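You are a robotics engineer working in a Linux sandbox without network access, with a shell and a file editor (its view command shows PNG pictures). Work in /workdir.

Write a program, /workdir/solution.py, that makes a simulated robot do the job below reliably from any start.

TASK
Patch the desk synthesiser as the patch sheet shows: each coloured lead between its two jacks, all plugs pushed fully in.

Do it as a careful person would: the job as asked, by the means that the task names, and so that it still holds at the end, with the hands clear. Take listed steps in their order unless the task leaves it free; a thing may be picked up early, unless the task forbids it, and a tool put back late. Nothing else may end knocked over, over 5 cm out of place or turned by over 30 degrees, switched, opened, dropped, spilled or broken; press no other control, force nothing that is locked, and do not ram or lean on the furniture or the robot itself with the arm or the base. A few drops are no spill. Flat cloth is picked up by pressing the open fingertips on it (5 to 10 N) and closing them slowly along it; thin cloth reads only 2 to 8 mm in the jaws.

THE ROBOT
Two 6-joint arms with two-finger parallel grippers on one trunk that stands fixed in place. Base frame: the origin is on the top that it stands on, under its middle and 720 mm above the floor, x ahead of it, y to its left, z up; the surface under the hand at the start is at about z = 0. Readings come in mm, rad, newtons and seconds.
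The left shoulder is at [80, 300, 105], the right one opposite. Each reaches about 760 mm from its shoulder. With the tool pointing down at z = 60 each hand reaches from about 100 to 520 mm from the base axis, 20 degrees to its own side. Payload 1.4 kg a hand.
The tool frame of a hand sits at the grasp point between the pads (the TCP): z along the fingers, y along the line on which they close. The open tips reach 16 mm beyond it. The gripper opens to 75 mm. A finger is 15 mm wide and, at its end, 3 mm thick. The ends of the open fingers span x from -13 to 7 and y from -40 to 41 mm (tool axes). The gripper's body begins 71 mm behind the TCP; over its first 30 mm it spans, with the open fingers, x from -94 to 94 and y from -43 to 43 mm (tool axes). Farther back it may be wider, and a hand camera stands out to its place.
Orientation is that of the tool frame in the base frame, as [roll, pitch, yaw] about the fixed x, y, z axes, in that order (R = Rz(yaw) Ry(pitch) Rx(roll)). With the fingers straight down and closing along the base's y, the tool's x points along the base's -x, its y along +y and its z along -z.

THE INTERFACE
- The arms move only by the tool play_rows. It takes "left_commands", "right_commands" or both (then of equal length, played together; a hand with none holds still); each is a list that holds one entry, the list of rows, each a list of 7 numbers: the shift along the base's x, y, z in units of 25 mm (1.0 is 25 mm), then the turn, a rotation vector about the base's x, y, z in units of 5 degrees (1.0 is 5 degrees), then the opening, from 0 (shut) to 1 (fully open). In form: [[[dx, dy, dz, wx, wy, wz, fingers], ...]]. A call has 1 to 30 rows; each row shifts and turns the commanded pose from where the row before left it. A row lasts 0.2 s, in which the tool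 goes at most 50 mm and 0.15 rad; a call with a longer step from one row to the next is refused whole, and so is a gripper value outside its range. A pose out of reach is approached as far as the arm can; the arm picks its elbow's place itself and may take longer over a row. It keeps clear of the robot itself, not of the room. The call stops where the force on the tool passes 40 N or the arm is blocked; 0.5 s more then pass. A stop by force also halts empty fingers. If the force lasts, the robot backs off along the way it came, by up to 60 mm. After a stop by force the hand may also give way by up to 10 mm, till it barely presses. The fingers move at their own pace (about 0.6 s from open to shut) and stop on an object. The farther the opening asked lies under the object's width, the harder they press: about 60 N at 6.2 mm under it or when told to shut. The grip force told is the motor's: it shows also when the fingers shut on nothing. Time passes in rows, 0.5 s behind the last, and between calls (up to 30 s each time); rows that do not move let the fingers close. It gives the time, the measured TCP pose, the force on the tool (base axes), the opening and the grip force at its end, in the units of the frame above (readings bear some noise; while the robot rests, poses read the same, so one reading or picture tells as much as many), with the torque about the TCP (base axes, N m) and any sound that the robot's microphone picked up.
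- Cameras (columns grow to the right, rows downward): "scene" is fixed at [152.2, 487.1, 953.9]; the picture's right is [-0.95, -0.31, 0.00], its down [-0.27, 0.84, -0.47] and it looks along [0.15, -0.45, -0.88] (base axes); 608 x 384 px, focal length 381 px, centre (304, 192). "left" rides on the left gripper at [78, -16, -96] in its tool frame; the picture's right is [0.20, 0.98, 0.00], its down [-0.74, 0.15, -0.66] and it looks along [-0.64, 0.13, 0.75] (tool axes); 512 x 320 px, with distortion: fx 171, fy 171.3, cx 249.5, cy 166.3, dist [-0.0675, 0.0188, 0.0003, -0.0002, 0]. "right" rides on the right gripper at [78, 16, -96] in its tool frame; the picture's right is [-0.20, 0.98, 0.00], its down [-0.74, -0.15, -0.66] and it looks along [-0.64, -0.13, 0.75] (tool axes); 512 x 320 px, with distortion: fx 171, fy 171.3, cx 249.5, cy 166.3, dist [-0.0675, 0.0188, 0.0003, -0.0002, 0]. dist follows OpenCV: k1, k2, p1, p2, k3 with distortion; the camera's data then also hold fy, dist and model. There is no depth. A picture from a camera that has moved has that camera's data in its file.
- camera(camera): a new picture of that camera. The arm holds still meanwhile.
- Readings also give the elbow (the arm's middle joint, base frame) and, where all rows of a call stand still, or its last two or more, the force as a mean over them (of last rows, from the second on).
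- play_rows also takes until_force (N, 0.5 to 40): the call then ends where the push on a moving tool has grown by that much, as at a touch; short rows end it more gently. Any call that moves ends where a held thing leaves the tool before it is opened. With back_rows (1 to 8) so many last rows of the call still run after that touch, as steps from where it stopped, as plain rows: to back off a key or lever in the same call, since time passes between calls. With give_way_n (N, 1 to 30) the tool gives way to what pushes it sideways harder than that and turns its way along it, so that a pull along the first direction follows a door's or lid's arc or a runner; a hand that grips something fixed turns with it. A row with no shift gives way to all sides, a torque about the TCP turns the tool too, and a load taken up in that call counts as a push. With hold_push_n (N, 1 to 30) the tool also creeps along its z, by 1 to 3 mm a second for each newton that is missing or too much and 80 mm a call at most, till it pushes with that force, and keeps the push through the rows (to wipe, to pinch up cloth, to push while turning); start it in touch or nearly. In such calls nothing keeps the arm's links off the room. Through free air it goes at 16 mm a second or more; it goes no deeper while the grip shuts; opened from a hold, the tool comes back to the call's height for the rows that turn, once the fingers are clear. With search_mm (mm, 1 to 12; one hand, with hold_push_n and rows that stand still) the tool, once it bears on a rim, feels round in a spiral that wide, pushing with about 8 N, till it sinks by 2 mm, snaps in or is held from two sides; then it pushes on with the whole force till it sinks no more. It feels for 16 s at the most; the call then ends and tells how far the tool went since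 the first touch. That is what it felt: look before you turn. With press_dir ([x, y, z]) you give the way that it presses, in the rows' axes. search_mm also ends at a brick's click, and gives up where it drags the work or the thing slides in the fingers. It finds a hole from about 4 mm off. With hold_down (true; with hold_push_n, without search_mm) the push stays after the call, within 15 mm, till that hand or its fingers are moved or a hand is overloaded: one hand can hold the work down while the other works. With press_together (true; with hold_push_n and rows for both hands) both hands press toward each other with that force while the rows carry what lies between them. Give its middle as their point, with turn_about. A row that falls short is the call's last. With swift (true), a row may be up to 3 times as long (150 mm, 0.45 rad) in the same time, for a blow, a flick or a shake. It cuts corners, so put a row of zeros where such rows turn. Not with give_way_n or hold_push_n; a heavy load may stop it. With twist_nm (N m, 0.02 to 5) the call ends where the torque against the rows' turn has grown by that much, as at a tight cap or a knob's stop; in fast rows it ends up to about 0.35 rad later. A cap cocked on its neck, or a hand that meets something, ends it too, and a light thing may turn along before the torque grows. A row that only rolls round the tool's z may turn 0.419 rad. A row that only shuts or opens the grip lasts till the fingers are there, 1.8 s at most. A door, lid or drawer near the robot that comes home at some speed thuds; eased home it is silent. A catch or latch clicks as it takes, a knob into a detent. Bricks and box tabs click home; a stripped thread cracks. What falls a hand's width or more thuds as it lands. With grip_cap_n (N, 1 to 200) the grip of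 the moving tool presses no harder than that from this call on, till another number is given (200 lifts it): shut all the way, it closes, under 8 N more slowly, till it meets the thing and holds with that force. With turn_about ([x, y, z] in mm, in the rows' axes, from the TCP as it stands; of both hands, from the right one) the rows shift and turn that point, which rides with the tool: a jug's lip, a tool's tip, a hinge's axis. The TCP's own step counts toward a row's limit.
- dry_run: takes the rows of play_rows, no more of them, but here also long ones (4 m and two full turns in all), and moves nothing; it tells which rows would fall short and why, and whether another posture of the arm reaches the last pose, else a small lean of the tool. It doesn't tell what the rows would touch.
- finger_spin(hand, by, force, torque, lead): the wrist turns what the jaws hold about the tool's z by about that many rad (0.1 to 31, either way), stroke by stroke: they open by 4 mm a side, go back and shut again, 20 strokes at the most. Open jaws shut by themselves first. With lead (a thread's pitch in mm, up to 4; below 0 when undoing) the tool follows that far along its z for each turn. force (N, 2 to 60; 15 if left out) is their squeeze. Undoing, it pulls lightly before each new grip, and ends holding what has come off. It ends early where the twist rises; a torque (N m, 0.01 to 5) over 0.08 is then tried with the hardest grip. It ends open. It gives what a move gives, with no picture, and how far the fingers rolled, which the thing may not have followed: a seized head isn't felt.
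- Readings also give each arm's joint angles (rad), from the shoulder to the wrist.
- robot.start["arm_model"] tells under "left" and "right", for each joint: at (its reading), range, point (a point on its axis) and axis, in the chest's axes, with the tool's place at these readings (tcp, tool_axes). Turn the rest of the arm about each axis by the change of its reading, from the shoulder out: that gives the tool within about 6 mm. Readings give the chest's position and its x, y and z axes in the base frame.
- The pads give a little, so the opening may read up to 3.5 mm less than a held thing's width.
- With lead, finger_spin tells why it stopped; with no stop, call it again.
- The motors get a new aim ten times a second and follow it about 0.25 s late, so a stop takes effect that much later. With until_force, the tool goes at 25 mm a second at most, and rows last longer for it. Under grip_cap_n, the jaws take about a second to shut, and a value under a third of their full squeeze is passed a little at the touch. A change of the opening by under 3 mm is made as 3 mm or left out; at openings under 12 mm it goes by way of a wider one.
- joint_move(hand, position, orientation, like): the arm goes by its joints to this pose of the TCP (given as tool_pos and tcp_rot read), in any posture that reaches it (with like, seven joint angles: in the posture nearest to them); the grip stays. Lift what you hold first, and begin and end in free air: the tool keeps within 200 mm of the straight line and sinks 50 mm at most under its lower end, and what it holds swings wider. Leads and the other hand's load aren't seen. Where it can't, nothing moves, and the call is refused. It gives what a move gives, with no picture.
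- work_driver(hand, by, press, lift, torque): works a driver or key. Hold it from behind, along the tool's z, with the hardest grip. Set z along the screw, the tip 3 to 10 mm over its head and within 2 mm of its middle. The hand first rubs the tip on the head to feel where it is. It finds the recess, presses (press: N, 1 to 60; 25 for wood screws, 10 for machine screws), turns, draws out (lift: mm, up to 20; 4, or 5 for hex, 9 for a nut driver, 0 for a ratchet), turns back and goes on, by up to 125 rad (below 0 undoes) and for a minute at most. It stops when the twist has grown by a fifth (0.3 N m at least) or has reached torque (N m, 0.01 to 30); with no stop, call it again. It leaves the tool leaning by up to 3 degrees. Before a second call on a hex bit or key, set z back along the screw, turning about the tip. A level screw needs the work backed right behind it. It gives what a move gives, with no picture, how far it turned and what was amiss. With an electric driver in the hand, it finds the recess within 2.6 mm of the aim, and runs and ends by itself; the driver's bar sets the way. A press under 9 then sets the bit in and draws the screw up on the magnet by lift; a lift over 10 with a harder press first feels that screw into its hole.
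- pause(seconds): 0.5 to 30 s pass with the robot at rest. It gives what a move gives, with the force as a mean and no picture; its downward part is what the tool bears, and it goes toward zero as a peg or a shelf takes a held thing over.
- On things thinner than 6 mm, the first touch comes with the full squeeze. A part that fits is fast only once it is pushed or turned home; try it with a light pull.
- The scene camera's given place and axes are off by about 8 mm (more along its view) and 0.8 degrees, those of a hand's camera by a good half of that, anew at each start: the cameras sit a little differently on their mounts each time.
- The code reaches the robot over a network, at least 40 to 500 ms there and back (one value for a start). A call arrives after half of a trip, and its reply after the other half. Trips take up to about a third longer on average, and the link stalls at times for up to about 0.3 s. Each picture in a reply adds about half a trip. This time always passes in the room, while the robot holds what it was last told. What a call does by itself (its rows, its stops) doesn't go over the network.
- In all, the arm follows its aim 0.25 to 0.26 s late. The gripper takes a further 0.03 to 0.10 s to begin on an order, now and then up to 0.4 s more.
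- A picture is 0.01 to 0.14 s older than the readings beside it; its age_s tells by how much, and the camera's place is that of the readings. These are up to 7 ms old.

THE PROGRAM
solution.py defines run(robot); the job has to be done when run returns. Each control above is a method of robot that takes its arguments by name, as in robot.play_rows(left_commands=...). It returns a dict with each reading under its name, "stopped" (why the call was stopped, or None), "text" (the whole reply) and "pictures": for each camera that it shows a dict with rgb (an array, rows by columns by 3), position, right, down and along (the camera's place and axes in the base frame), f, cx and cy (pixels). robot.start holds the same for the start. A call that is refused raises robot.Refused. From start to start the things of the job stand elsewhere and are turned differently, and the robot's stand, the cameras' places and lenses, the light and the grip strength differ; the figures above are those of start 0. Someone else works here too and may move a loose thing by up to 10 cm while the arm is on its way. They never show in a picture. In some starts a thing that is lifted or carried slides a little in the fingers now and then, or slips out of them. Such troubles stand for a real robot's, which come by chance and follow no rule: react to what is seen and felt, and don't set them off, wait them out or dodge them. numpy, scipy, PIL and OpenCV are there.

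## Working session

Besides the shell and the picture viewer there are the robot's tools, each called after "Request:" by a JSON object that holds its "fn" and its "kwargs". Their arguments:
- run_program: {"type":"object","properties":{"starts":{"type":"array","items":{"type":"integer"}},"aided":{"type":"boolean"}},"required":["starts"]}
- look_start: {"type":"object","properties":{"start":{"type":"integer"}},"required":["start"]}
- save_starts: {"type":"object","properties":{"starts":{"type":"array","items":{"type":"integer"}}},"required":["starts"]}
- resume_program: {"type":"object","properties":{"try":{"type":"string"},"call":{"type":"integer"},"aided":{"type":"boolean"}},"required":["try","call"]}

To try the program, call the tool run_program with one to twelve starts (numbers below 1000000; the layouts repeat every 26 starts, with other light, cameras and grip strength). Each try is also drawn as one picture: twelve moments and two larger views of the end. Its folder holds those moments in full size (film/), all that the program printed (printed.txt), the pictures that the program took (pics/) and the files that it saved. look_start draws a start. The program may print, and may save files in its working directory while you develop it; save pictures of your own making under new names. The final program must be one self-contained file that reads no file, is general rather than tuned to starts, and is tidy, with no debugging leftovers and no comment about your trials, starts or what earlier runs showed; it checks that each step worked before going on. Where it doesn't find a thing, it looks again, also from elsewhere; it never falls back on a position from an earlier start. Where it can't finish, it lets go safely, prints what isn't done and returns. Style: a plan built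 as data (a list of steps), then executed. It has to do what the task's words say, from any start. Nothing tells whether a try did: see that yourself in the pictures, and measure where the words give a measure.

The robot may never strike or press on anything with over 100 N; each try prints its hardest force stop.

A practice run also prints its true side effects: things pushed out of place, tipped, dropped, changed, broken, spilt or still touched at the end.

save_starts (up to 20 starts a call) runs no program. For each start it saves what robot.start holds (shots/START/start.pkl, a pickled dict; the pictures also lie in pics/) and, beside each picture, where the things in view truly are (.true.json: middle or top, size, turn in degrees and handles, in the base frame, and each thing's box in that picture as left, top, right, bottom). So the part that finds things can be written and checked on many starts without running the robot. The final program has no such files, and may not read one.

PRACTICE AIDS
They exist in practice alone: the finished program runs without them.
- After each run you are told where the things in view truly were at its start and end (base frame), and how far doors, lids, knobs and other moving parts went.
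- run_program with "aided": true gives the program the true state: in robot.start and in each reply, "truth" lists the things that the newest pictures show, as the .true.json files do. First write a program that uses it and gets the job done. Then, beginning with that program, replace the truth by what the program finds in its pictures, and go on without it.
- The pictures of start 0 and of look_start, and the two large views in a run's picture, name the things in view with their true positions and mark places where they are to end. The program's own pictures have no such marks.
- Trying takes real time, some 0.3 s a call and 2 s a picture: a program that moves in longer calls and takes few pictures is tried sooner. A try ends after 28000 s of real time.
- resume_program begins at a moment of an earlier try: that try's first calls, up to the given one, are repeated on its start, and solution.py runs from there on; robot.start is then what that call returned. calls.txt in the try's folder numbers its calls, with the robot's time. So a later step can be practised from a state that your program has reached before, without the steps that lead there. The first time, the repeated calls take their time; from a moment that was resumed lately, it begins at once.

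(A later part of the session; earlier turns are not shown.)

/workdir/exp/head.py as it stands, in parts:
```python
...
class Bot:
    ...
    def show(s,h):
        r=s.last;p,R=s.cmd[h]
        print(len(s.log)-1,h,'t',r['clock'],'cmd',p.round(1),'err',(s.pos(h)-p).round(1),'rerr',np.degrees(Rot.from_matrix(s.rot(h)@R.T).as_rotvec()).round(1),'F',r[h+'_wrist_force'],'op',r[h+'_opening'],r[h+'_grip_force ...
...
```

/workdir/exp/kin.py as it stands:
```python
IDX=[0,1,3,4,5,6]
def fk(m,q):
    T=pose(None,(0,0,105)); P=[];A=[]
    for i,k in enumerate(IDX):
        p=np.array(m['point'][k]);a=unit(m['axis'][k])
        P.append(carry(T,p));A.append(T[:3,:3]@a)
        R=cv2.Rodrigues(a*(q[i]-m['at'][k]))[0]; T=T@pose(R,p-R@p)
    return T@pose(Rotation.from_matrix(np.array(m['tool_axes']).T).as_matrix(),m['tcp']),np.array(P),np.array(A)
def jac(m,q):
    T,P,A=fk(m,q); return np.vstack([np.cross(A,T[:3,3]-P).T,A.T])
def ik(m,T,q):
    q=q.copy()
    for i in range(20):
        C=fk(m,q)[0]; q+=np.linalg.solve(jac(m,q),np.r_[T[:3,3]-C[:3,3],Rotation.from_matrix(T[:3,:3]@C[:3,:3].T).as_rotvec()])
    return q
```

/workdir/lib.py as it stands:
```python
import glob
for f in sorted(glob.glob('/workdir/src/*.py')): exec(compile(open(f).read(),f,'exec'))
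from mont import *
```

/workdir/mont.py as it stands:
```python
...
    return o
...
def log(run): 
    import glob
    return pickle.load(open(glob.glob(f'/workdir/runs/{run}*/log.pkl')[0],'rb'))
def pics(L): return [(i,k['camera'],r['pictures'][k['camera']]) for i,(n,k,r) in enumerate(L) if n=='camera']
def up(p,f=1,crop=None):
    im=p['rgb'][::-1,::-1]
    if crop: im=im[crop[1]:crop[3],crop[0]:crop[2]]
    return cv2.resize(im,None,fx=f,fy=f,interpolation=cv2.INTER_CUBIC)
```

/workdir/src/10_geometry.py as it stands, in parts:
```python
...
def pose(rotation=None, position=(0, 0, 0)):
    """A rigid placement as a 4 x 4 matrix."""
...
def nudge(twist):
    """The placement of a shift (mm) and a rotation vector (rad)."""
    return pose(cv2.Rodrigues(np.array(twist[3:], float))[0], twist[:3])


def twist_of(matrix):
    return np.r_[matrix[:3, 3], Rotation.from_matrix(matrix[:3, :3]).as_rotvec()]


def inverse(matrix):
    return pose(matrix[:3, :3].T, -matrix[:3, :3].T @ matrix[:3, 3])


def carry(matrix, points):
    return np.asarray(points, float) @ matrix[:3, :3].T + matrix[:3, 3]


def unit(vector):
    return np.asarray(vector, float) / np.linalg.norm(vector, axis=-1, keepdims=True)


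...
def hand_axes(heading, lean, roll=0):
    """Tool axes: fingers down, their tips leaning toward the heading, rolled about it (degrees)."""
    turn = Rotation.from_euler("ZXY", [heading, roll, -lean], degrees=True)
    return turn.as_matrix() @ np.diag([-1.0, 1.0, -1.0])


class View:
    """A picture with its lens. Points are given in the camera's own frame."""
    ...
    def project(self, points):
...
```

View /workdir/tmp/a.png

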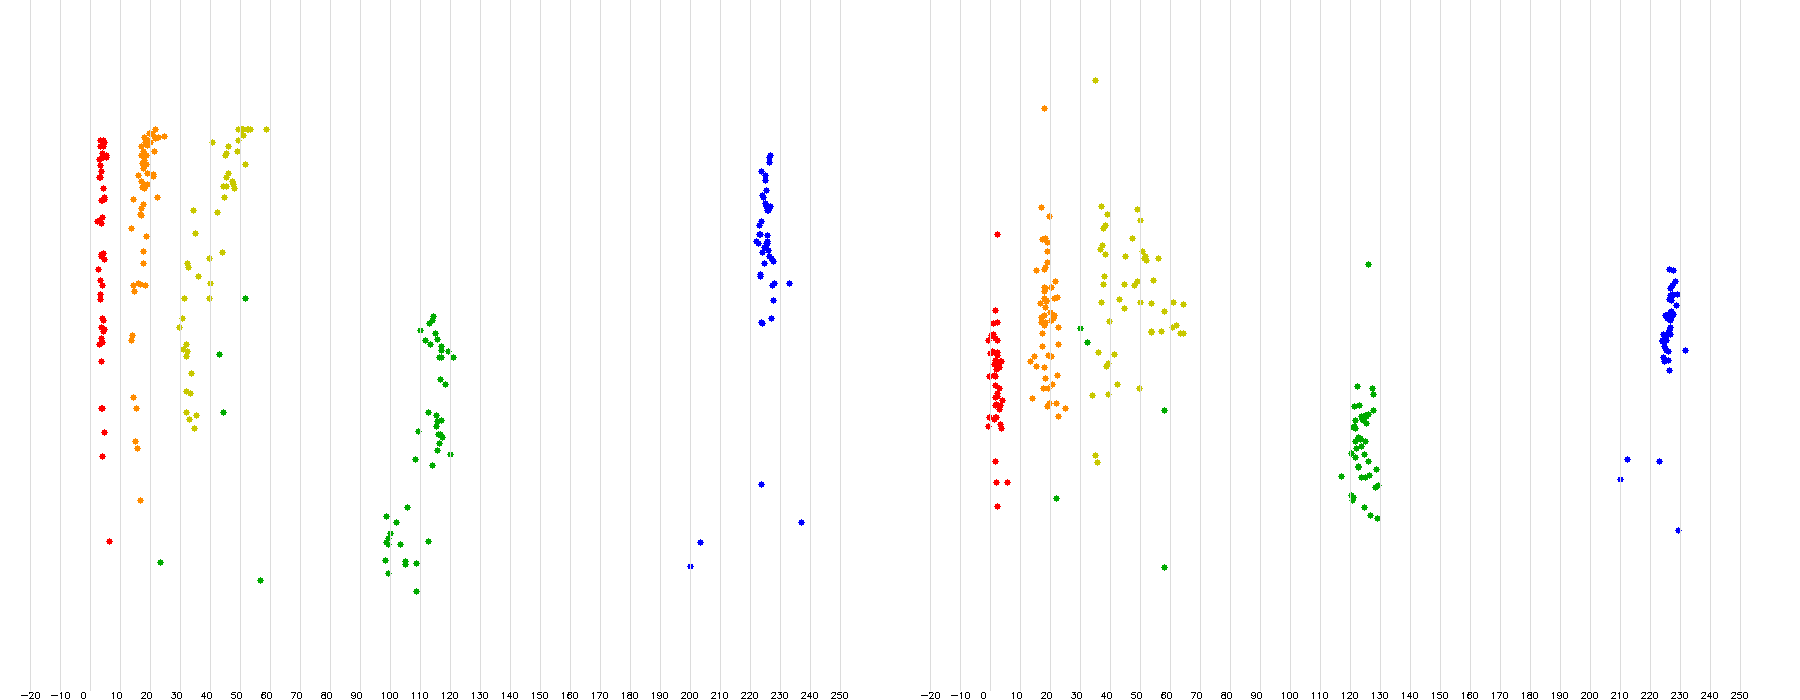

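```bash
cd /workdir; cat > src/30_fingers.py <<'E'
# ---------------------------------------------------------------- the fingers in their own camera

FULL_OPENING = 75.0


def fingertip(side, opening):
    """The corner of a finger's end that its camera sees outermost (tool frame)."""
    return np.array([5.5, side * (opening / 2 + 1.4), 15.5])


def find_fingertip(view, mount, side, opening):
    """The pixel of a fingertip that stands dark against something bright, or None."""
    zoom, reach = 4, 22
    tip = fingertip(side, opening)
    guess, beyond = view.project(carry(inverse(mount), [tip, tip + (0, -side * 1.5, 10)]))
    outward = unit(beyond - guess)
    corner = np.round(guess).astype(int) - reach
    patch = view.rgb[corner[1]:corner[1] + 2 * reach, corner[0]:corner[0] + 2 * reach].max(-1).astype(np.float32)
    dark, bright = np.percentile(patch, (3, 70))
    if bright < 2 * dark + 30:
        return None
    patch = cv2.resize(patch, None, fx=zoom, fy=zoom, interpolation=cv2.INTER_CUBIC)
    labels, _ = ndimage.label(patch < dark + 0.55 * (bright - dark))
    finger = labels == 1 + np.argmax(np.bincount(labels.ravel())[1:])
    pixels = (np.argwhere(finger)[:, ::-1] + 0.5) / zoom - 0.5 + corner
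    along = pixels @ outward
    end = pixels[along > along.max() - 2.5].mean(0)
    end += outward * (along.max() - end @ outward)
    return end if np.abs(end - guess).max() < reach - 3 else None


def fit_mount(view, mount, opening):
    """The camera's place on the hand from the two open fingertips, or None if they don't show."""
    seen = [find_fingertip(view, mount, side, opening) for side in (1, -1)]
    if any(pixel is None for pixel in seen):
        return None
    tips = np.array([fingertip(side, opening) for side in (1, -1)])

    def misfit(twist):
        pixels = view.project(carry(inverse(mount @ nudge(twist)), tips))
        return np.r_[(pixels - seen).ravel() / 0.3, twist[:3] / 5, twist[3:] / 0.007]

    fit = least_squares(misfit, np.zeros(6), x_scale=[1, 1, 1, 0.005, 0.005, 0.005])
    return mount @ nudge(fit.x) if fit.cost < 20 else None
E
cat > exp/mount1.py <<'E'
import sys; sys.path.insert(0,'/workdir')
from lib import *
np.set_printoptions(linewidth=200,suppress=True,precision=2)
def T_(r,h): return pose(Rotation.from_euler('xyz',r[h+'_tcp_rot']).as_matrix(),r[h+'_tool_pos'])
for run in ('006_start0','006_start13','006_start8','005'):
    L=log(run); st=L[0][2]; M={}
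    for i,h,p in pics(L):
        if p['position'][2]<225 or h=='scene' or p['along'][2]<0: continue
        v=View(p); op=L[i-1][2][h+'_opening']; M0=inverse(T_(st,h))@View(st['pictures'][h]).told
        if op>70:
            M[h]=fit_mount(v,M0,op); print(run,h,M0[:3,3],twist_of(inverse(M0)@M[h])*[1,1,1,57,57,57])
        print('   ',op,[find_fingertip(v,M[h],s,op)-v.project(carry(inverse(M[h]),fingertip(s,op))) for s in (1,-1)] if op>30 else '')
L=log('009'); h='left'
for i,h,p in pics(L): print((inverse(T_(L[i-1][2],h))@View(p).told)[:3,3],end=' ')
exec(open('exp/kin.py').read())
m=start(2)['arm_model']['right']
print()
for x,y in ((350,150),(350,200),(350,250),(300,260),(380,250)):
  for lean in (28,36):
    o=[]
    for roll in (0,10,20,30,40,50):
        T=pose(hand_axes(0,lean,roll),(x,y,40)); q=ik(m,T,np.array([1.,1,.9,.5,1.5,-1]))
        o.append(np.round(q[2],2) if np.allclose(fk(m,q)[0],T,atol=.1) else None)
    print(x,y,lean,*o,q)
E
python3 exp/mount1.py
```

```text
006_start0 left [ 77.96 -16.01 -97.27] [-1.22  0.92 -2.69  0.01  0.01 -0.17]
    74.9 [array([-0.03,  0.06]), array([-0.01, -0.08])]
    39.8 [array([ 0.1 , -0.18]), array([ 0.32, -0.47])]
    11.8 
006_start0 right [ 77.6   15.8  -95.64] [-0.03 -3.21 -2.46  0.12 -0.07  0.55]
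    75.0 [array([ 0. , -0.2]), array([-0.02,  0.14])]
    40.0 [array([-0.41, -0.52]), array([-0.13, -0.09])]
    12.0 
006_start13 left [ 78.76 -15.8  -97.13] [ 2.94  3.53 -2.55 -0.03  0.08 -0.14]
    74.4 [array([0.  , 0.02]), array([0.13, 0.01])]
    39.4 [array([ 0.18, -0.32]), array([ 0.08, -0.21])]
    11.5 Traceback (most recent call last):
  File "/workdir/exp/mount1.py", line 11, in <module>
    M[h]=fit_mount(v,M0,op); print(run,h,M0[:3,3],twist_of(inverse(M0)@M[h])*[1,1,1,57,57,57])
                                                           ~~~~~~~~~~~^~~~~
ValueError: matmul: Input operand 1 does not have enough dimensions (has 0, gufunc core with signature (n?,k),(k,m?)->(n?,m?) requires 1)
```

```bash
cd /workdir && ls && ls src exp runs && cat src/*.py
```

```text
exp
geo.py
lib.py
mont.py
pics
runs
shots
solution.py
src
start0
tmp
exp:
cal1.py
col.py
fing.py
fitpanel.py
head.py
kin.py
mount1.py
ov.py
plugdim.py
push.py
reg1.py
stiff.py

runs:
002_start1
004_start2
005_start2
006_start0
006_start13
006_start4
006_start8
007_start2
008_start2
009_start2

src:
00_head.py
10_geometry.py
20_panel.py
30_fingers.py
"""Patches the desk synthesiser as its patch sheet shows."""

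import math
from collections import namedtuple
from functools import lru_cache

import cv2
import numpy as np
from PIL import Image, ImageDraw, ImageFont
from scipy import ndimage
from scipy.optimize import least_squares, minimize
from scipy.spatial.transform import Rotation
# ---------------------------------------------------------------- geometry

def pose(rotation=None, position=(0, 0, 0)):
    """A rigid placement as a 4 x 4 matrix."""
    matrix = np.eye(4)
    if rotation is not None:
        matrix[:3, :3] = rotation
    matrix[:3, 3] = position
    return matrix


def nudge(twist):
    """The placement of a shift (mm) and a rotation vector (rad)."""
    return pose(cv2.Rodrigues(np.array(twist[3:], float))[0], twist[:3])


def twist_of(matrix):
    return np.r_[matrix[:3, 3], Rotation.from_matrix(matrix[:3, :3]).as_rotvec()]


def inverse(matrix):
    return pose(matrix[:3, :3].T, -matrix[:3, :3].T @ matrix[:3, 3])


def carry(matrix, points):
    return np.asarray(points, float) @ matrix[:3, :3].T + matrix[:3, 3]


def unit(vector):
    return np.asarray(vector, float) / np.linalg.norm(vector, axis=-1, keepdims=True)


def about_z(degrees):
    return Rotation.from_euler("z", degrees, degrees=True).as_matrix()


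def wrap(degrees):
    return (degrees + 180) % 360 - 180


def heading_of(direction):
    return math.degrees(math.atan2(direction[1], direction[0]))


def hand_axes(heading, lean, roll=0):
    """Tool axes: fingers down, their tips leaning toward the heading, rolled about it (degrees)."""
    turn = Rotation.from_euler("ZXY", [heading, roll, -lean], degrees=True)
    return turn.as_matrix() @ np.diag([-1.0, 1.0, -1.0])


class View:
    """A picture with its lens. Points are given in the camera's own frame."""

    def __init__(self, picture):
        self.rgb = np.ascontiguousarray(picture["rgb"], np.uint8)
        self.size = np.array(self.rgb.shape[1::-1])
        self.focal = np.array([picture["f"], picture.get("fy", picture["f"])], float)
        self.centre = np.array([picture["cx"], picture["cy"]], float)
        self.dist = np.array(picture.get("dist", np.zeros(5)), float)
        axes = np.column_stack([picture["right"], picture["down"], picture["along"]])
        self.told = pose(Rotation.from_matrix(axes).as_matrix(), picture["position"])
        self.log_grey = np.log(cv2.cvtColor(self.rgb, cv2.COLOR_RGB2GRAY).astype(np.float32) + 8)

    def project(self, points):
        depth = np.maximum(points[..., 2], 1.0)
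        x, y = np.clip(points[..., 0] / depth, -4, 4), np.clip(points[..., 1] / depth, -4, 4)
        k1, k2, p1, p2, k3 = self.dist
        r = x * x + y * y
        gain = 1 + r * (k1 + r * (k2 + r * k3))
        bent = np.stack([x * gain + 2 * p1 * x * y + p2 * (r + 2 * x * x),
                         y * gain + p1 * (r + 2 * y * y) + 2 * p2 * x * y], -1)
        return bent * self.focal + self.centre

    def rays(self, pixels):
        lens = np.array([[self.focal[0], 0, self.centre[0]], [0, self.focal[1], self.centre[1]], [0, 0, 1]])
        flat = cv2.undistortPointsIter(np.asarray(pixels, float).reshape(-1, 1, 2), lens, self.dist, None, None,
                                       (cv2.TERM_CRITERIA_COUNT, 20, 0)).reshape(-1, 2)
        return unit(np.column_stack([flat, np.ones(len(flat))]))

    def inside(self, pixels, margin=1):
        return np.all((pixels >= margin) & (pixels <= self.size - 1 - margin), -1)

    def sample(self, image, points):
        """The image's values at a grid of points, and which of the points it shows."""
        pixels = self.project(points).astype(np.float32)
        values = cv2.remap(image, pixels, None, cv2.INTER_LINEAR, borderMode=cv2.BORDER_REPLICATE)
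        return values, self.inside(pixels) & (points[..., 2] > 1)


def blur(image, sigma):
    return cv2.GaussianBlur(image, (0, 0), sigma)
# ---------------------------------------------------------------- the synthesiser's front panel
# Panel frame: origin on the desk under the panel's middle, x into the case, y to the left, z up.

JACK_PITCH, JACK_HEIGHT = 32.0, 28.0
CASE_HALF_WIDTH, CASE_DEPTH, CASE_HEIGHT = 212.0, 135.0, 72.0
MODULES = (("SEQUENCER", ("PITCH", "GATE")), ("OSCILLATOR", ("PITCH", "RAMP", "PULSE")),
           ("FILTER", ("IN", "CUTOFF", "OUT")), ("ENVELOPE", ("GATE", "OUT")), ("AMPLIFIER", ("IN", "LEVEL")))
JACK_NAMES = [f"{module} {label}" for module, labels in MODULES for label in labels]
PRINT_SIZE = {"PITCH": (26, 6.3), "GATE": (26, 7), "RAMP": (26, 6.3), "PULSE": (25.7, 5.7), "IN": (10.3, 7.5),
              "CUTOFF": (26, 4.6), "OUT": (22.5, 7.6), "LEVEL": (26, 6), "SEQUENCER": (54.2, 6.2),
              "OSCILLATOR": (71.2, 8), "FILTER": (38.5, 8), "ENVELOPE": (53.5, 7), "AMPLIFIER": (54, 7)}
PRINT_HALF_WIDTH, PRINT_TOP = 196, 56


def jack_point(index):
    return np.array([0.0, (5.5 - index) * JACK_PITCH, JACK_HEIGHT])


@lru_cache(None)
def panel_print(cell):
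    """The panel's white print and jack rings, drawn with square cells of the given size (mm)."""
    scale = 8
    sheet = Image.new("L", (2 * PRINT_HALF_WIDTH * scale, PRINT_TOP * scale))
    pen = ImageDraw.Draw(sheet)
    font = ImageFont.load_default(96)

    def box(y, z, width, height):
        column, row = (PRINT_HALF_WIDTH - y) * scale, (PRINT_TOP - z) * scale
        return [round(column - width * scale / 2), round(row - height * scale / 2),
                round(column + width * scale / 2) - 1, round(row + height * scale / 2) - 1]

    def write(word, y, z):
        letters = Image.new("L", (900, 140))
        ImageDraw.Draw(letters).text((10, 10), word, 255, font, stroke_width=3)
        left, top, right, bottom = box(y, z, *PRINT_SIZE[word])
        sheet.paste(letters.crop(letters.getbbox()).resize((right - left + 1, bottom - top + 1)), (left, top))

    first = 0
    for module, labels in MODULES:
        middle = jack_point(first + (len(labels) - 1) / 2)[1]
        pen.rounded_rectangle(box(middle, JACK_HEIGHT + 0.5, len(labels) * JACK_PITCH - 1.8, 50.8), 12, None, 255, 6)
        write(module, middle, JACK_HEIGHT - 17.7)
        for index, label in enumerate(labels, first):
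            y = jack_point(index)[1]
            write(label, y, JACK_HEIGHT + 17.5)
            pen.ellipse(box(y, JACK_HEIGHT, 8.8, 8.8), 130)
            pen.ellipse(box(y, JACK_HEIGHT, 4, 4), 0)
        first += len(labels)
    size = (round(2 * PRINT_HALF_WIDTH / cell), round(PRINT_TOP / cell))
    return cv2.resize(np.asarray(sheet, np.float32) / 255, size, interpolation=cv2.INTER_AREA)


def panel_grid(cell, more_y=0, more_z=0):
    """The points of the panel's plane that belong to the cells of panel_print, with a margin (mm)."""
    y = np.arange(PRINT_HALF_WIDTH + more_y - cell / 2, -PRINT_HALF_WIDTH - more_y, -cell)
    z = np.arange(PRINT_TOP + more_z - cell / 2, -more_z, -cell)
    return np.stack(np.broadcast_arrays(0.0, y[None, :], z[:, None]), -1)


def detail(image, sigma):
    return blur(image, sigma) - blur(image, 2 * sigma + 2)


def slide_panel(view, camera, reach_y, reach_z):
    """Slides the print over the picture. Gives the best match and the camera's pose moved to suit it."""
    cell = 2
    seen, shown = view.sample(view.log_grey, carry(inverse(camera), panel_grid(cell, reach_y, reach_z)))
    seen = detail(seen, 0.8) * shown
    seen /= np.sqrt(blur(seen * seen, 4)) + 0.04
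    scores = cv2.matchTemplate(seen, detail(panel_print(cell), 0.8), cv2.TM_CCOEFF_NORMED)
    _, best, _, (column, row) = cv2.minMaxLoc(scores)
    return best, pose(None, (0, column * cell - reach_y, row * cell - reach_z)) @ camera


PanelFit = namedtuple("PanelFit", "camera support information")


def fit_panel(view, camera, doubt, sharpness=(3.0, 2.0, 1.3, 0.9)):
    """Refines the camera's pose in the panel frame by laying the print over the picture.

    Parts that a hand or a lead hides match badly and get no weight. doubt is how far the given
    pose may be off (mm, rad). support is the share of the print that matched.
    """
    start = camera
    prior = np.diag(np.repeat(doubt, 3) ** -2.0)
    for sigma in sharpness:
        cell = 2 if sigma > 2.5 else 1
        grid = panel_grid(cell)
        model = detail(panel_print(cell), sigma / cell)
        slope_z, slope_y = (-slope / cell for slope in np.gradient(model))
        window = (3 + 1.5 * sigma) / cell
        model_power = blur(model * model, window) + 1e-4
        for _ in range(6):
            local = carry(inverse(camera), grid)
            seen, shown = view.sample(view.log_grey, local)
            seen = detail(seen, sigma / cell)
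            shared, power = blur(seen * model, window), blur(seen * seen, window) + 1e-4
            match = shared / np.sqrt(model_power * power)
            gain = shared / model_power
            trust = np.clip((match - 0.35) / 0.35, 0, 1) ** 2 * (blur(shown.astype(np.float32), 2) > 0.98)
            sight = grid - camera[:3, 3]
            pixel_area = np.linalg.norm(sight, axis=-1) * local[..., 2] ** 2 / abs(camera[0, 3]) / view.focal[0] ** 2
            weight = trust / (power * (1.05 - match ** 2)) * cell ** 2 / (30 * (sigma ** 2 + np.abs(pixel_area)))
            along = np.stack([-(slope_y * sight[..., 1] + slope_z * sight[..., 2]) / sight[..., 0],
                              slope_y, slope_z], -1) * gain[..., None]
            along = along @ camera[:3, :3]
            jacobian = np.concatenate([along, np.cross(local, along)], -1).reshape(-1, 6)
            weighted = jacobian * weight.reshape(-1, 1)
            information = weighted.T @ jacobian
            pull = weighted.T @ (seen - gain * model).ravel() - prior @ twist_of(inverse(start) @ camera)
            camera = camera @ nudge(np.linalg.solve(information + prior, pull))
    return PanelFit(camera, float((trust * model_power).sum() / model_power.sum()), information)
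# ---------------------------------------------------------------- the fingers in their own camera

FULL_OPENING = 75.0


def fingertip(side, opening):
    """The corner of a finger's end that its camera sees outermost (tool frame)."""
    return np.array([5.5, side * (opening / 2 + 1.4), 15.5])


def find_fingertip(view, mount, side, opening):
    """The pixel of a fingertip that stands dark against something bright, or None."""
    zoom, reach = 4, 22
    tip = fingertip(side, opening)
    guess, beyond = view.project(carry(inverse(mount), [tip, tip + (0, -side * 1.5, 10)]))
    outward = unit(beyond - guess)
    corner = np.round(guess).astype(int) - reach
    patch = view.rgb[corner[1]:corner[1] + 2 * reach, corner[0]:corner[0] + 2 * reach].max(-1).astype(np.float32)
    dark, bright = np.percentile(patch, (3, 70))
    if bright < 2 * dark + 30:
        return None
    patch = cv2.resize(patch, None, fx=zoom, fy=zoom, interpolation=cv2.INTER_CUBIC)
    labels, _ = ndimage.label(patch < dark + 0.55 * (bright - dark))
    finger = labels == 1 + np.argmax(np.bincount(labels.ravel())[1:])
    pixels = (np.argwhere(finger)[:, ::-1] + 0.5) / zoom - 0.5 + corner
    along = pixels @ outward
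    end = pixels[along > along.max() - 2.5].mean(0)
    end += outward * (along.max() - end @ outward)
    return end if np.abs(end - guess).max() < reach - 3 else None


def fit_mount(view, mount, opening):
    """The camera's place on the hand from the two open fingertips, or None if they don't show."""
    seen = [find_fingertip(view, mount, side, opening) for side in (1, -1)]
    if any(pixel is None for pixel in seen):
        return None
    tips = np.array([fingertip(side, opening) for side in (1, -1)])

    def misfit(twist):
        pixels = view.project(carry(inverse(mount @ nudge(twist)), tips))
        return np.r_[(pixels - seen).ravel() / 0.3, twist[:3] / 5, twist[3:] / 0.007]

    fit = least_squares(misfit, np.zeros(6), x_scale=[1, 1, 1, 0.005, 0.005, 0.005])
    return mount @ nudge(fit.x) if fit.cost < 20 else None
```

```bash
cd /workdir && cat mont.py lib.py exp/head.py exp/kin.py exp/push.py exp/cal1.py exp/mount1.py; cat solution.py | tail -80
```

```text
import sys,pickle,cv2,numpy as np
def mont(ims,cols):
    h=max(i.shape[0] for i in ims);w=max(i.shape[1] for i in ims)
    rows=(len(ims)+cols-1)//cols
    o=np.zeros((rows*h,cols*w,3),np.uint8)
    for k,i in enumerate(ims):
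        if i.ndim==2: i=np.dstack([i]*3)
        o[k//cols*h:k//cols*h+i.shape[0],k%cols*w:k%cols*w+i.shape[1]]=i
    return o
def save(p,im): cv2.imwrite(p,im[...,::-1] if im.ndim==3 else im)
def start(s): return pickle.load(open(f'/workdir/shots/{s}/start.pkl','rb'))
def log(run): 
    import glob
    return pickle.load(open(glob.glob(f'/workdir/runs/{run}*/log.pkl')[0],'rb'))
def pics(L): return [(i,k['camera'],r['pictures'][k['camera']]) for i,(n,k,r) in enumerate(L) if n=='camera']
def up(p,f=1,crop=None):
    im=p['rgb'][::-1,::-1]
    if crop: im=im[crop[1]:crop[3],crop[0]:crop[2]]
    return cv2.resize(im,None,fx=f,fy=f,interpolation=cv2.INTER_CUBIC)
import glob
for f in sorted(glob.glob('/workdir/src/*.py')): exec(compile(open(f).read(),f,'exec'))
from mont import *
import numpy as np, pickle, time
from scipy.spatial.transform import Rotation as Rot
R0=np.diag([-1.,1,-1])
def ori(head,lean,roll=0):
    return Rot.from_euler('ZXY',[head,roll,-lean],degrees=True).as_matrix()@R0
class Bot:
    def __init__(s,robot):
        s.r=robot; s.last=robot.start; s.log=[('start',{},robot.start)]
        s.cmd={h:[s.pos(h),s.rot(h)] for h in('left','right')}
        s.op={h:min(1,s.last[h+'_opening']/75) for h in('left','right')}
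    def pos(s,h): return np.array(s.last[h+'_tool_pos'],float)
    def rot(s,h): return Rot.from_euler('xyz',s.last[h+'_tcp_rot']).as_matrix()
    def call(s,name,**k):
        t=time.time()
        r=getattr(s.r,name)(**k); s.last={**s.last,**r}; s.log.append((name,k,r)); s.dt=time.time()-t
        return r
    def go(s,h,p=None,R=None,op=None,step=30,still=0,quiet=False,**k):
        p0,Rc=s.cmd[h]
        p=p0 if p is None else np.array(p,float); R=Rc if R is None else R
        if op is not None: s.op[h]=op/75
        d=p-p0; w=Rot.from_matrix(R@Rc.T).as_rotvec()
        n=int(min(30-still,max(1,np.ceil(np.linalg.norm(d)/step),np.ceil(np.linalg.norm(w)/0.12))))
        rows=[[*map(float,d/n/25),*map(float,np.degrees(w)/n/5),float(s.op[h])]]*n+[[0]*6+[float(s.op[h])]]*still
        r=s.call('play_rows',**{h+'_commands':[rows]},**k)
        s.cmd[h]=[p,R]
        if not quiet: s.show(h)
        return r
    def show(s,h):
        r=s.last;p,R=s.cmd[h]
        print(len(s.log)-1,h,'t',r['clock'],'cmd',p.round(1),'err',(s.pos(h)-p).round(1),'rerr',np.degrees(Rot.from_matrix(s.rot(h)@R.T).as_rotvec()).round(1),'F',r[h+'_wrist_force'],'op',r[h+'_opening'],r[h+'_grip_force'],'stop',r['stopped'],'dt %.1f'%s.dt)
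    def cam(s,c): return s.call('camera',camera=c)
    def save(s): pickle.dump(s.log,open('log.pkl','wb'))
    def rel(s,h,d,w=(0,0,0),n=1,still=0,**k):
        rows=[[*map(float,np.array(d)/n/25),*map(float,np.array(w)/n/5),float(s.op[h])]]*n+[[0]*6+[float(s.op[h])]]*still
        r=s.call('play_rows',**{h+'_commands':[rows]},**k)
        extra=[l for l in r['text'].split('\n') if not l.startswith(('left_','right_','chest','clock','left joints','right joints'))]
        print(len(s.log)-1,'t',r['clock'],'d',np.round(d,1),{a:b for a,b in k.items()},'pos',r[h+'_tool_pos'],'rot',np.degrees(Rot.from_matrix(s.rot(h)@R0).as_rotvec()).round(1),'F',r[h+'_wrist_force'],'op',r[h+'_opening'],s.plug(h),extra)
        return r
    def plug(s,h):
        P=[t for t in s.last.get('truth',[]) if 'plug' in t['name']]
        if not P: return None
        t=min(P,key=lambda t:np.linalg.norm(np.array(t['centre'])-s.pos(h)))
        return t['centre'],t['yaw'],t['tilt']
    def synth(s): return [(t['centre'],t['yaw']) for t in s.last.get('truth',[]) if 'synth' in t['name']]
IDX=[0,1,3,4,5,6]
def fk(m,q):
    T=pose(None,(0,0,105)); P=[];A=[]
    for i,k in enumerate(IDX):
        p=np.array(m['point'][k]);a=unit(m['axis'][k])
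        P.append(carry(T,p));A.append(T[:3,:3]@a)
        R=cv2.Rodrigues(a*(q[i]-m['at'][k]))[0]; T=T@pose(R,p-R@p)
    return T@pose(Rotation.from_matrix(np.array(m['tool_axes']).T).as_matrix(),m['tcp']),np.array(P),np.array(A)
def jac(m,q):
    T,P,A=fk(m,q); return np.vstack([np.cross(A,T[:3,3]-P).T,A.T])
def ik(m,T,q):
    q=q.copy()
    for i in range(20):
        C=fk(m,q)[0]; q+=np.linalg.solve(jac(m,q),np.r_[T[:3,3]-C[:3,3],Rotation.from_matrix(T[:3,:3]@C[:3,:3].T).as_rotvec()])
    return q
KP=np.array([80,80,80,10,10,10.])*1000
def joints(b,h): return np.array(b.last[h+'_joint angles'])[IDX]
def push(b,h,m,axis,forces,tipoff,lead=1.):
    q=joints(b,h); T0=fk(m,q)[0]; C=T0.copy()
    for F in forces:
        q=joints(b,h); T=fk(m,q)[0]
        tip0=carry(T0,tipoff); s=(carry(T,tipoff)-tip0)@axis
        D=pose(None,axis*(s+lead))@T0; qd=ik(m,D,q)
        tau=jac(m,qd).T@np.r_[F*axis,np.cross(D[:3,:3]@tipoff,F*axis)]
        N=fk(m,qd+tau/KP)[0]
        print('F',F,'s %.1f'%s,end=' ')
        w=np.degrees(Rotation.from_matrix(N[:3,:3]@C[:3,:3].T).as_rotvec())
        b.rel(h,N[:3,3]-C[:3,3],w,n=max(2,int(np.linalg.norm(w)/4)+1)); C=N
    return T0,C
import sys; sys.path.insert(0,'/workdir')
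from lib import *
np.set_printoptions(linewidth=200,suppress=True)
D=pickle.load(open('tmp/reg1.pkl','rb'))
IDX=[0,1,3,4,5,6]
def fk(m,q):
    T=pose(None,(0,0,105)); P=[];A=[]
    for i,k in enumerate(IDX):
        p=np.array(m['point'][k]);a=unit(m['axis'][k])
        P.append(carry(T,p));A.append(T[:3,:3]@a)
        R=cv2.Rodrigues(a*(q[i]-m['at'][k]))[0]; T=T@pose(R,p-R@p)
    return T@pose(Rotation.from_matrix(np.array(m['tool_axes']).T).as_matrix(),m['tcp']),np.array(P),np.array(A)
def grav(m,q):
    T,P,A=fk(m,q)
    ms=[(1,(P[1]+P[2])/2,1.4),(2,(P[2]+P[3])/2,1.0),(3,P[4],.45),(4,P[5],.4),(5,carry(T,(0,0,-90)),.7)]
    return np.array([sum(w*A[i]@np.cross(c-P[i],(0,0,-9.81e-3)) for j,c,w in ms if j>=i) for i in range(6)])
for run,obs in D.items():
  L=log(run); st=L[0][2]
  for h in ('left','right'):
    m=st['arm_model'][h]; O=[o for o in obs if o[1]==h]
    Q=[np.array(o[3][h+'_joint angles'])[IDX] for o in O]
    TC=[pose(Rotation.from_euler('xyz',o[3][h+'_tcp_rot']).as_matrix(),o[3][h+'_tool_pos']) for o in O]
    V=[View(L[o[0]][2]['pictures'][h]) for o in O]
    if h=='left':
        print('fk',np.abs([twist_of(inverse(fk(m,q)[0])@T)*[1,1,1,57,57,57] for q,T in zip(Q,TC)]).max(0).round(2))
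    M=[inverse(T)@v.told for T,v in zip(TC,V)]
    print('mount',np.mean([x[:3,3] for x in M],0).round(2),np.std([x[:3,3] for x in M],0).round(2))
    M0=M[3]; G=[grav(m,q) for q in Q]
    def errs(x):
        E=[]
        for o,q,g,v in zip(O,Q,G,V):
            C=inverse(o[4]@nudge(np.r_[x[18:21],0,0,x[21]]))@fk(m,q+x[:6]+g*x[6:12])[0]@inverse(fk(m,q)[0])@v.told@nudge(x[12:18])
            E.append(twist_of(inverse(o[2][0])@C))
        return np.array(E)
    W=[np.linalg.cholesky(np.linalg.inv(np.linalg.inv(o[2][2])+np.diag([.5]*3+[.002]*3)**2)).T for o in O]
    pr=np.r_[[.03]*6,[.01]*6,[5]*3,[.008]*3,1.5,1,2,.01]
    r=least_squares(lambda x:np.r_[np.concatenate([w@e for w,e in zip(W,errs(x))]),x/pr],np.zeros(22),x_scale=pr)
    x=r.x;print(run,h,'cost',r.cost.round(1),'off',np.degrees(x[:6]).round(2),'sag',np.degrees(x[6:12]).round(2),'cam',x[12:15].round(1),np.degrees(x[15:18]).round(2),'S',x[18:21].round(1),np.degrees(x[21]).round(2))
    print('  rms',(errs(x).std(0)*[1,1,1,57,57,57]).round(2),'torque',np.mean(G,0).round(2),np.std(G,0).round(2))
import sys; sys.path.insert(0,'/workdir')
from lib import *
np.set_printoptions(linewidth=200,suppress=True,precision=2)
def T_(r,h): return pose(Rotation.from_euler('xyz',r[h+'_tcp_rot']).as_matrix(),r[h+'_tool_pos'])
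for run in ('006_start0','006_start13','006_start8','005'):
    L=log(run); st=L[0][2]; M={}
    for i,h,p in pics(L):
        if p['position'][2]<225 or h=='scene' or p['along'][2]<0: continue
        v=View(p); op=L[i-1][2][h+'_opening']; M0=inverse(T_(st,h))@View(st['pictures'][h]).told
        if op>70:
            M[h]=fit_mount(v,M0,op); print(run,h,M0[:3,3],twist_of(inverse(M0)@M[h])*[1,1,1,57,57,57])
        print('   ',op,[find_fingertip(v,M[h],s,op)-v.project(carry(inverse(M[h]),fingertip(s,op))) for s in (1,-1)] if op>30 else '')
L=log('009'); h='left'
for i,h,p in pics(L): print((inverse(T_(L[i-1][2],h))@View(p).told)[:3,3],end=' ')
exec(open('exp/kin.py').read())
m=start(2)['arm_model']['right']
print()
for x,y in ((350,150),(350,200),(350,250),(300,260),(380,250)):
  for lean in (28,36):
    o=[]
    for roll in (0,10,20,30,40,50):
        T=pose(hand_axes(0,lean,roll),(x,y,40)); q=ik(m,T,np.array([1.,1,.9,.5,1.5,-1]))
        o.append(np.round(q[2],2) if np.allclose(fk(m,q)[0],T,atol=.1) else None)
    print(x,y,lean,*o,q)
    def rot(s,h): return Rot.from_euler('xyz',s.last[h+'_tcp_rot']).as_matrix()
    def call(s,name,**k):
        t=time.time()
        r=getattr(s.r,name)(**k); s.last={**s.last,**r}; s.log.append((name,k,r)); s.dt=time.time()-t
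        return r
    def go(s,h,p=None,R=None,op=None,step=30,still=0,quiet=False,**k):
        p0,Rc=s.cmd[h]
        p=p0 if p is None else np.array(p,float); R=Rc if R is None else R
        if op is not None: s.op[h]=op/75
        d=p-p0; w=Rot.from_matrix(R@Rc.T).as_rotvec()
        n=int(min(30-still,max(1,np.ceil(np.linalg.norm(d)/step),np.ceil(np.linalg.norm(w)/0.12))))
        rows=[[*map(float,d/n/25),*map(float,np.degrees(w)/n/5),float(s.op[h])]]*n+[[0]*6+[float(s.op[h])]]*still
        r=s.call('play_rows',**{h+'_commands':[rows]},**k)
        s.cmd[h]=[p,R]
        if not quiet: s.show(h)
        return r
    def show(s,h):
        r=s.last;p,R=s.cmd[h]
        print(len(s.log)-1,h,'t',r['clock'],'cmd',p.round(1),'err',(s.pos(h)-p).round(1),'rerr',np.degrees(Rot.from_matrix(s.rot(h)@R.T).as_rotvec()).round(1),'F',r[h+'_wrist_force'],'op',r[h+'_opening'],r[h+'_grip_force'],'stop',r['stopped'],'dt %.1f'%s.dt)
    def cam(s,c): return s.call('camera',camera=c)
    def save(s): pickle.dump(s.log,open('log.pkl','wb'))
    def rel(s,h,d,w=(0,0,0),n=1,still=0,**k):
        rows=[[*map(float,np.array(d)/n/25),*map(float,np.array(w)/n/5),float(s.op[h])]]*n+[[0]*6+[float(s.op[h])]]*still
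        r=s.call('play_rows',**{h+'_commands':[rows]},**k)
        extra=[l for l in r['text'].split('\n') if not l.startswith(('left_','right_','chest','clock','left joints','right joints'))]
        print(len(s.log)-1,'t',r['clock'],'d',np.round(d,1),{a:b for a,b in k.items()},'pos',r[h+'_tool_pos'],'rot',np.degrees(Rot.from_matrix(s.rot(h)@R0).as_rotvec()).round(1),'F',r[h+'_wrist_force'],'op',r[h+'_opening'],s.plug(h),extra)
        return r
    def plug(s,h):
        P=[t for t in s.last.get('truth',[]) if 'plug' in t['name']]
        if not P: return None
        t=min(P,key=lambda t:np.linalg.norm(np.array(t['centre'])-s.pos(h)))
        return t['centre'],t['yaw'],t['tilt']
    def synth(s): return [(t['centre'],t['yaw']) for t in s.last.get('truth',[]) if 'synth' in t['name']]
IDX=[0,1,3,4,5,6]
def fk(m,q):
    T=pose(None,(0,0,105)); P=[];A=[]
    for i,k in enumerate(IDX):
        p=np.array(m['point'][k]);a=unit(m['axis'][k])
        P.append(carry(T,p));A.append(T[:3,:3]@a)
        R=cv2.Rodrigues(a*(q[i]-m['at'][k]))[0]; T=T@pose(R,p-R@p)
    return T@pose(Rotation.from_matrix(np.array(m['tool_axes']).T).as_matrix(),m['tcp']),np.array(P),np.array(A)
def jac(m,q):
    T,P,A=fk(m,q); return np.vstack([np.cross(A,T[:3,3]-P).T,A.T])
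def ik(m,T,q):
    q=q.copy()
    for i in range(20):
        C=fk(m,q)[0]; q+=np.linalg.solve(jac(m,q),np.r_[T[:3,3]-C[:3,3],Rotation.from_matrix(T[:3,:3]@C[:3,:3].T).as_rotvec()])
    return q
KP=np.array([80,80,80,10,10,10.])*1000
def joints(b,h): return np.array(b.last[h+'_joint angles'])[IDX]
def push(b,h,m,axis,forces,tipoff,lead=1.):
    q=joints(b,h); T0=fk(m,q)[0]; C=T0.copy()
    for F in forces:
        q=joints(b,h); T=fk(m,q)[0]
        tip0=carry(T0,tipoff); s=(carry(T,tipoff)-tip0)@axis
        D=pose(None,axis*(s+lead))@T0; qd=ik(m,D,q)
        tau=jac(m,qd).T@np.r_[F*axis,np.cross(D[:3,:3]@tipoff,F*axis)]
        N=fk(m,qd+tau/KP)[0]
        print('F',F,'s %.1f'%s,end=' ')
        w=np.degrees(Rotation.from_matrix(N[:3,:3]@C[:3,:3].T).as_rotvec())
        b.rel(h,N[:3,3]-C[:3,3],w,n=max(2,int(np.linalg.norm(w)/4)+1)); C=N
    return T0,C
def run(robot):
    b=Bot(robot); h='left'; m=robot.start['arm_model'][h]
    try:
        b.go('left',[313,315,60],ori(-8,28),op=30); 
        b.go('left',[312,314,9],ori(-8,28),op=30,step=8); b.cam('left')
        b.go('left',op=0,still=2); b.cam('left')
        b.go('left',b.pos('left')+[0,0,60]); b.cam('left')
        b.go('left',[330,120,50],ori(-1,28)); b.cam(h)
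        for i in range(5):
            c,yaw,tilt=b.plug(h)
            b.rel(h,np.array([387.4-26-6,118.5,29.7])-c,(0,0,-91-yaw if i==0 else 0),n=2)
        b.cam(h)
        for i in range(5): b.rel(h,(2,0,0))
        b.cam(h)
        push(b,h,m,np.array([1,-.017,0]),[2,4,6,8,10,12,14,16],np.array([-22,0,22.]))
        b.cam(h); print(b.synth())
    finally:
        b.save()
```

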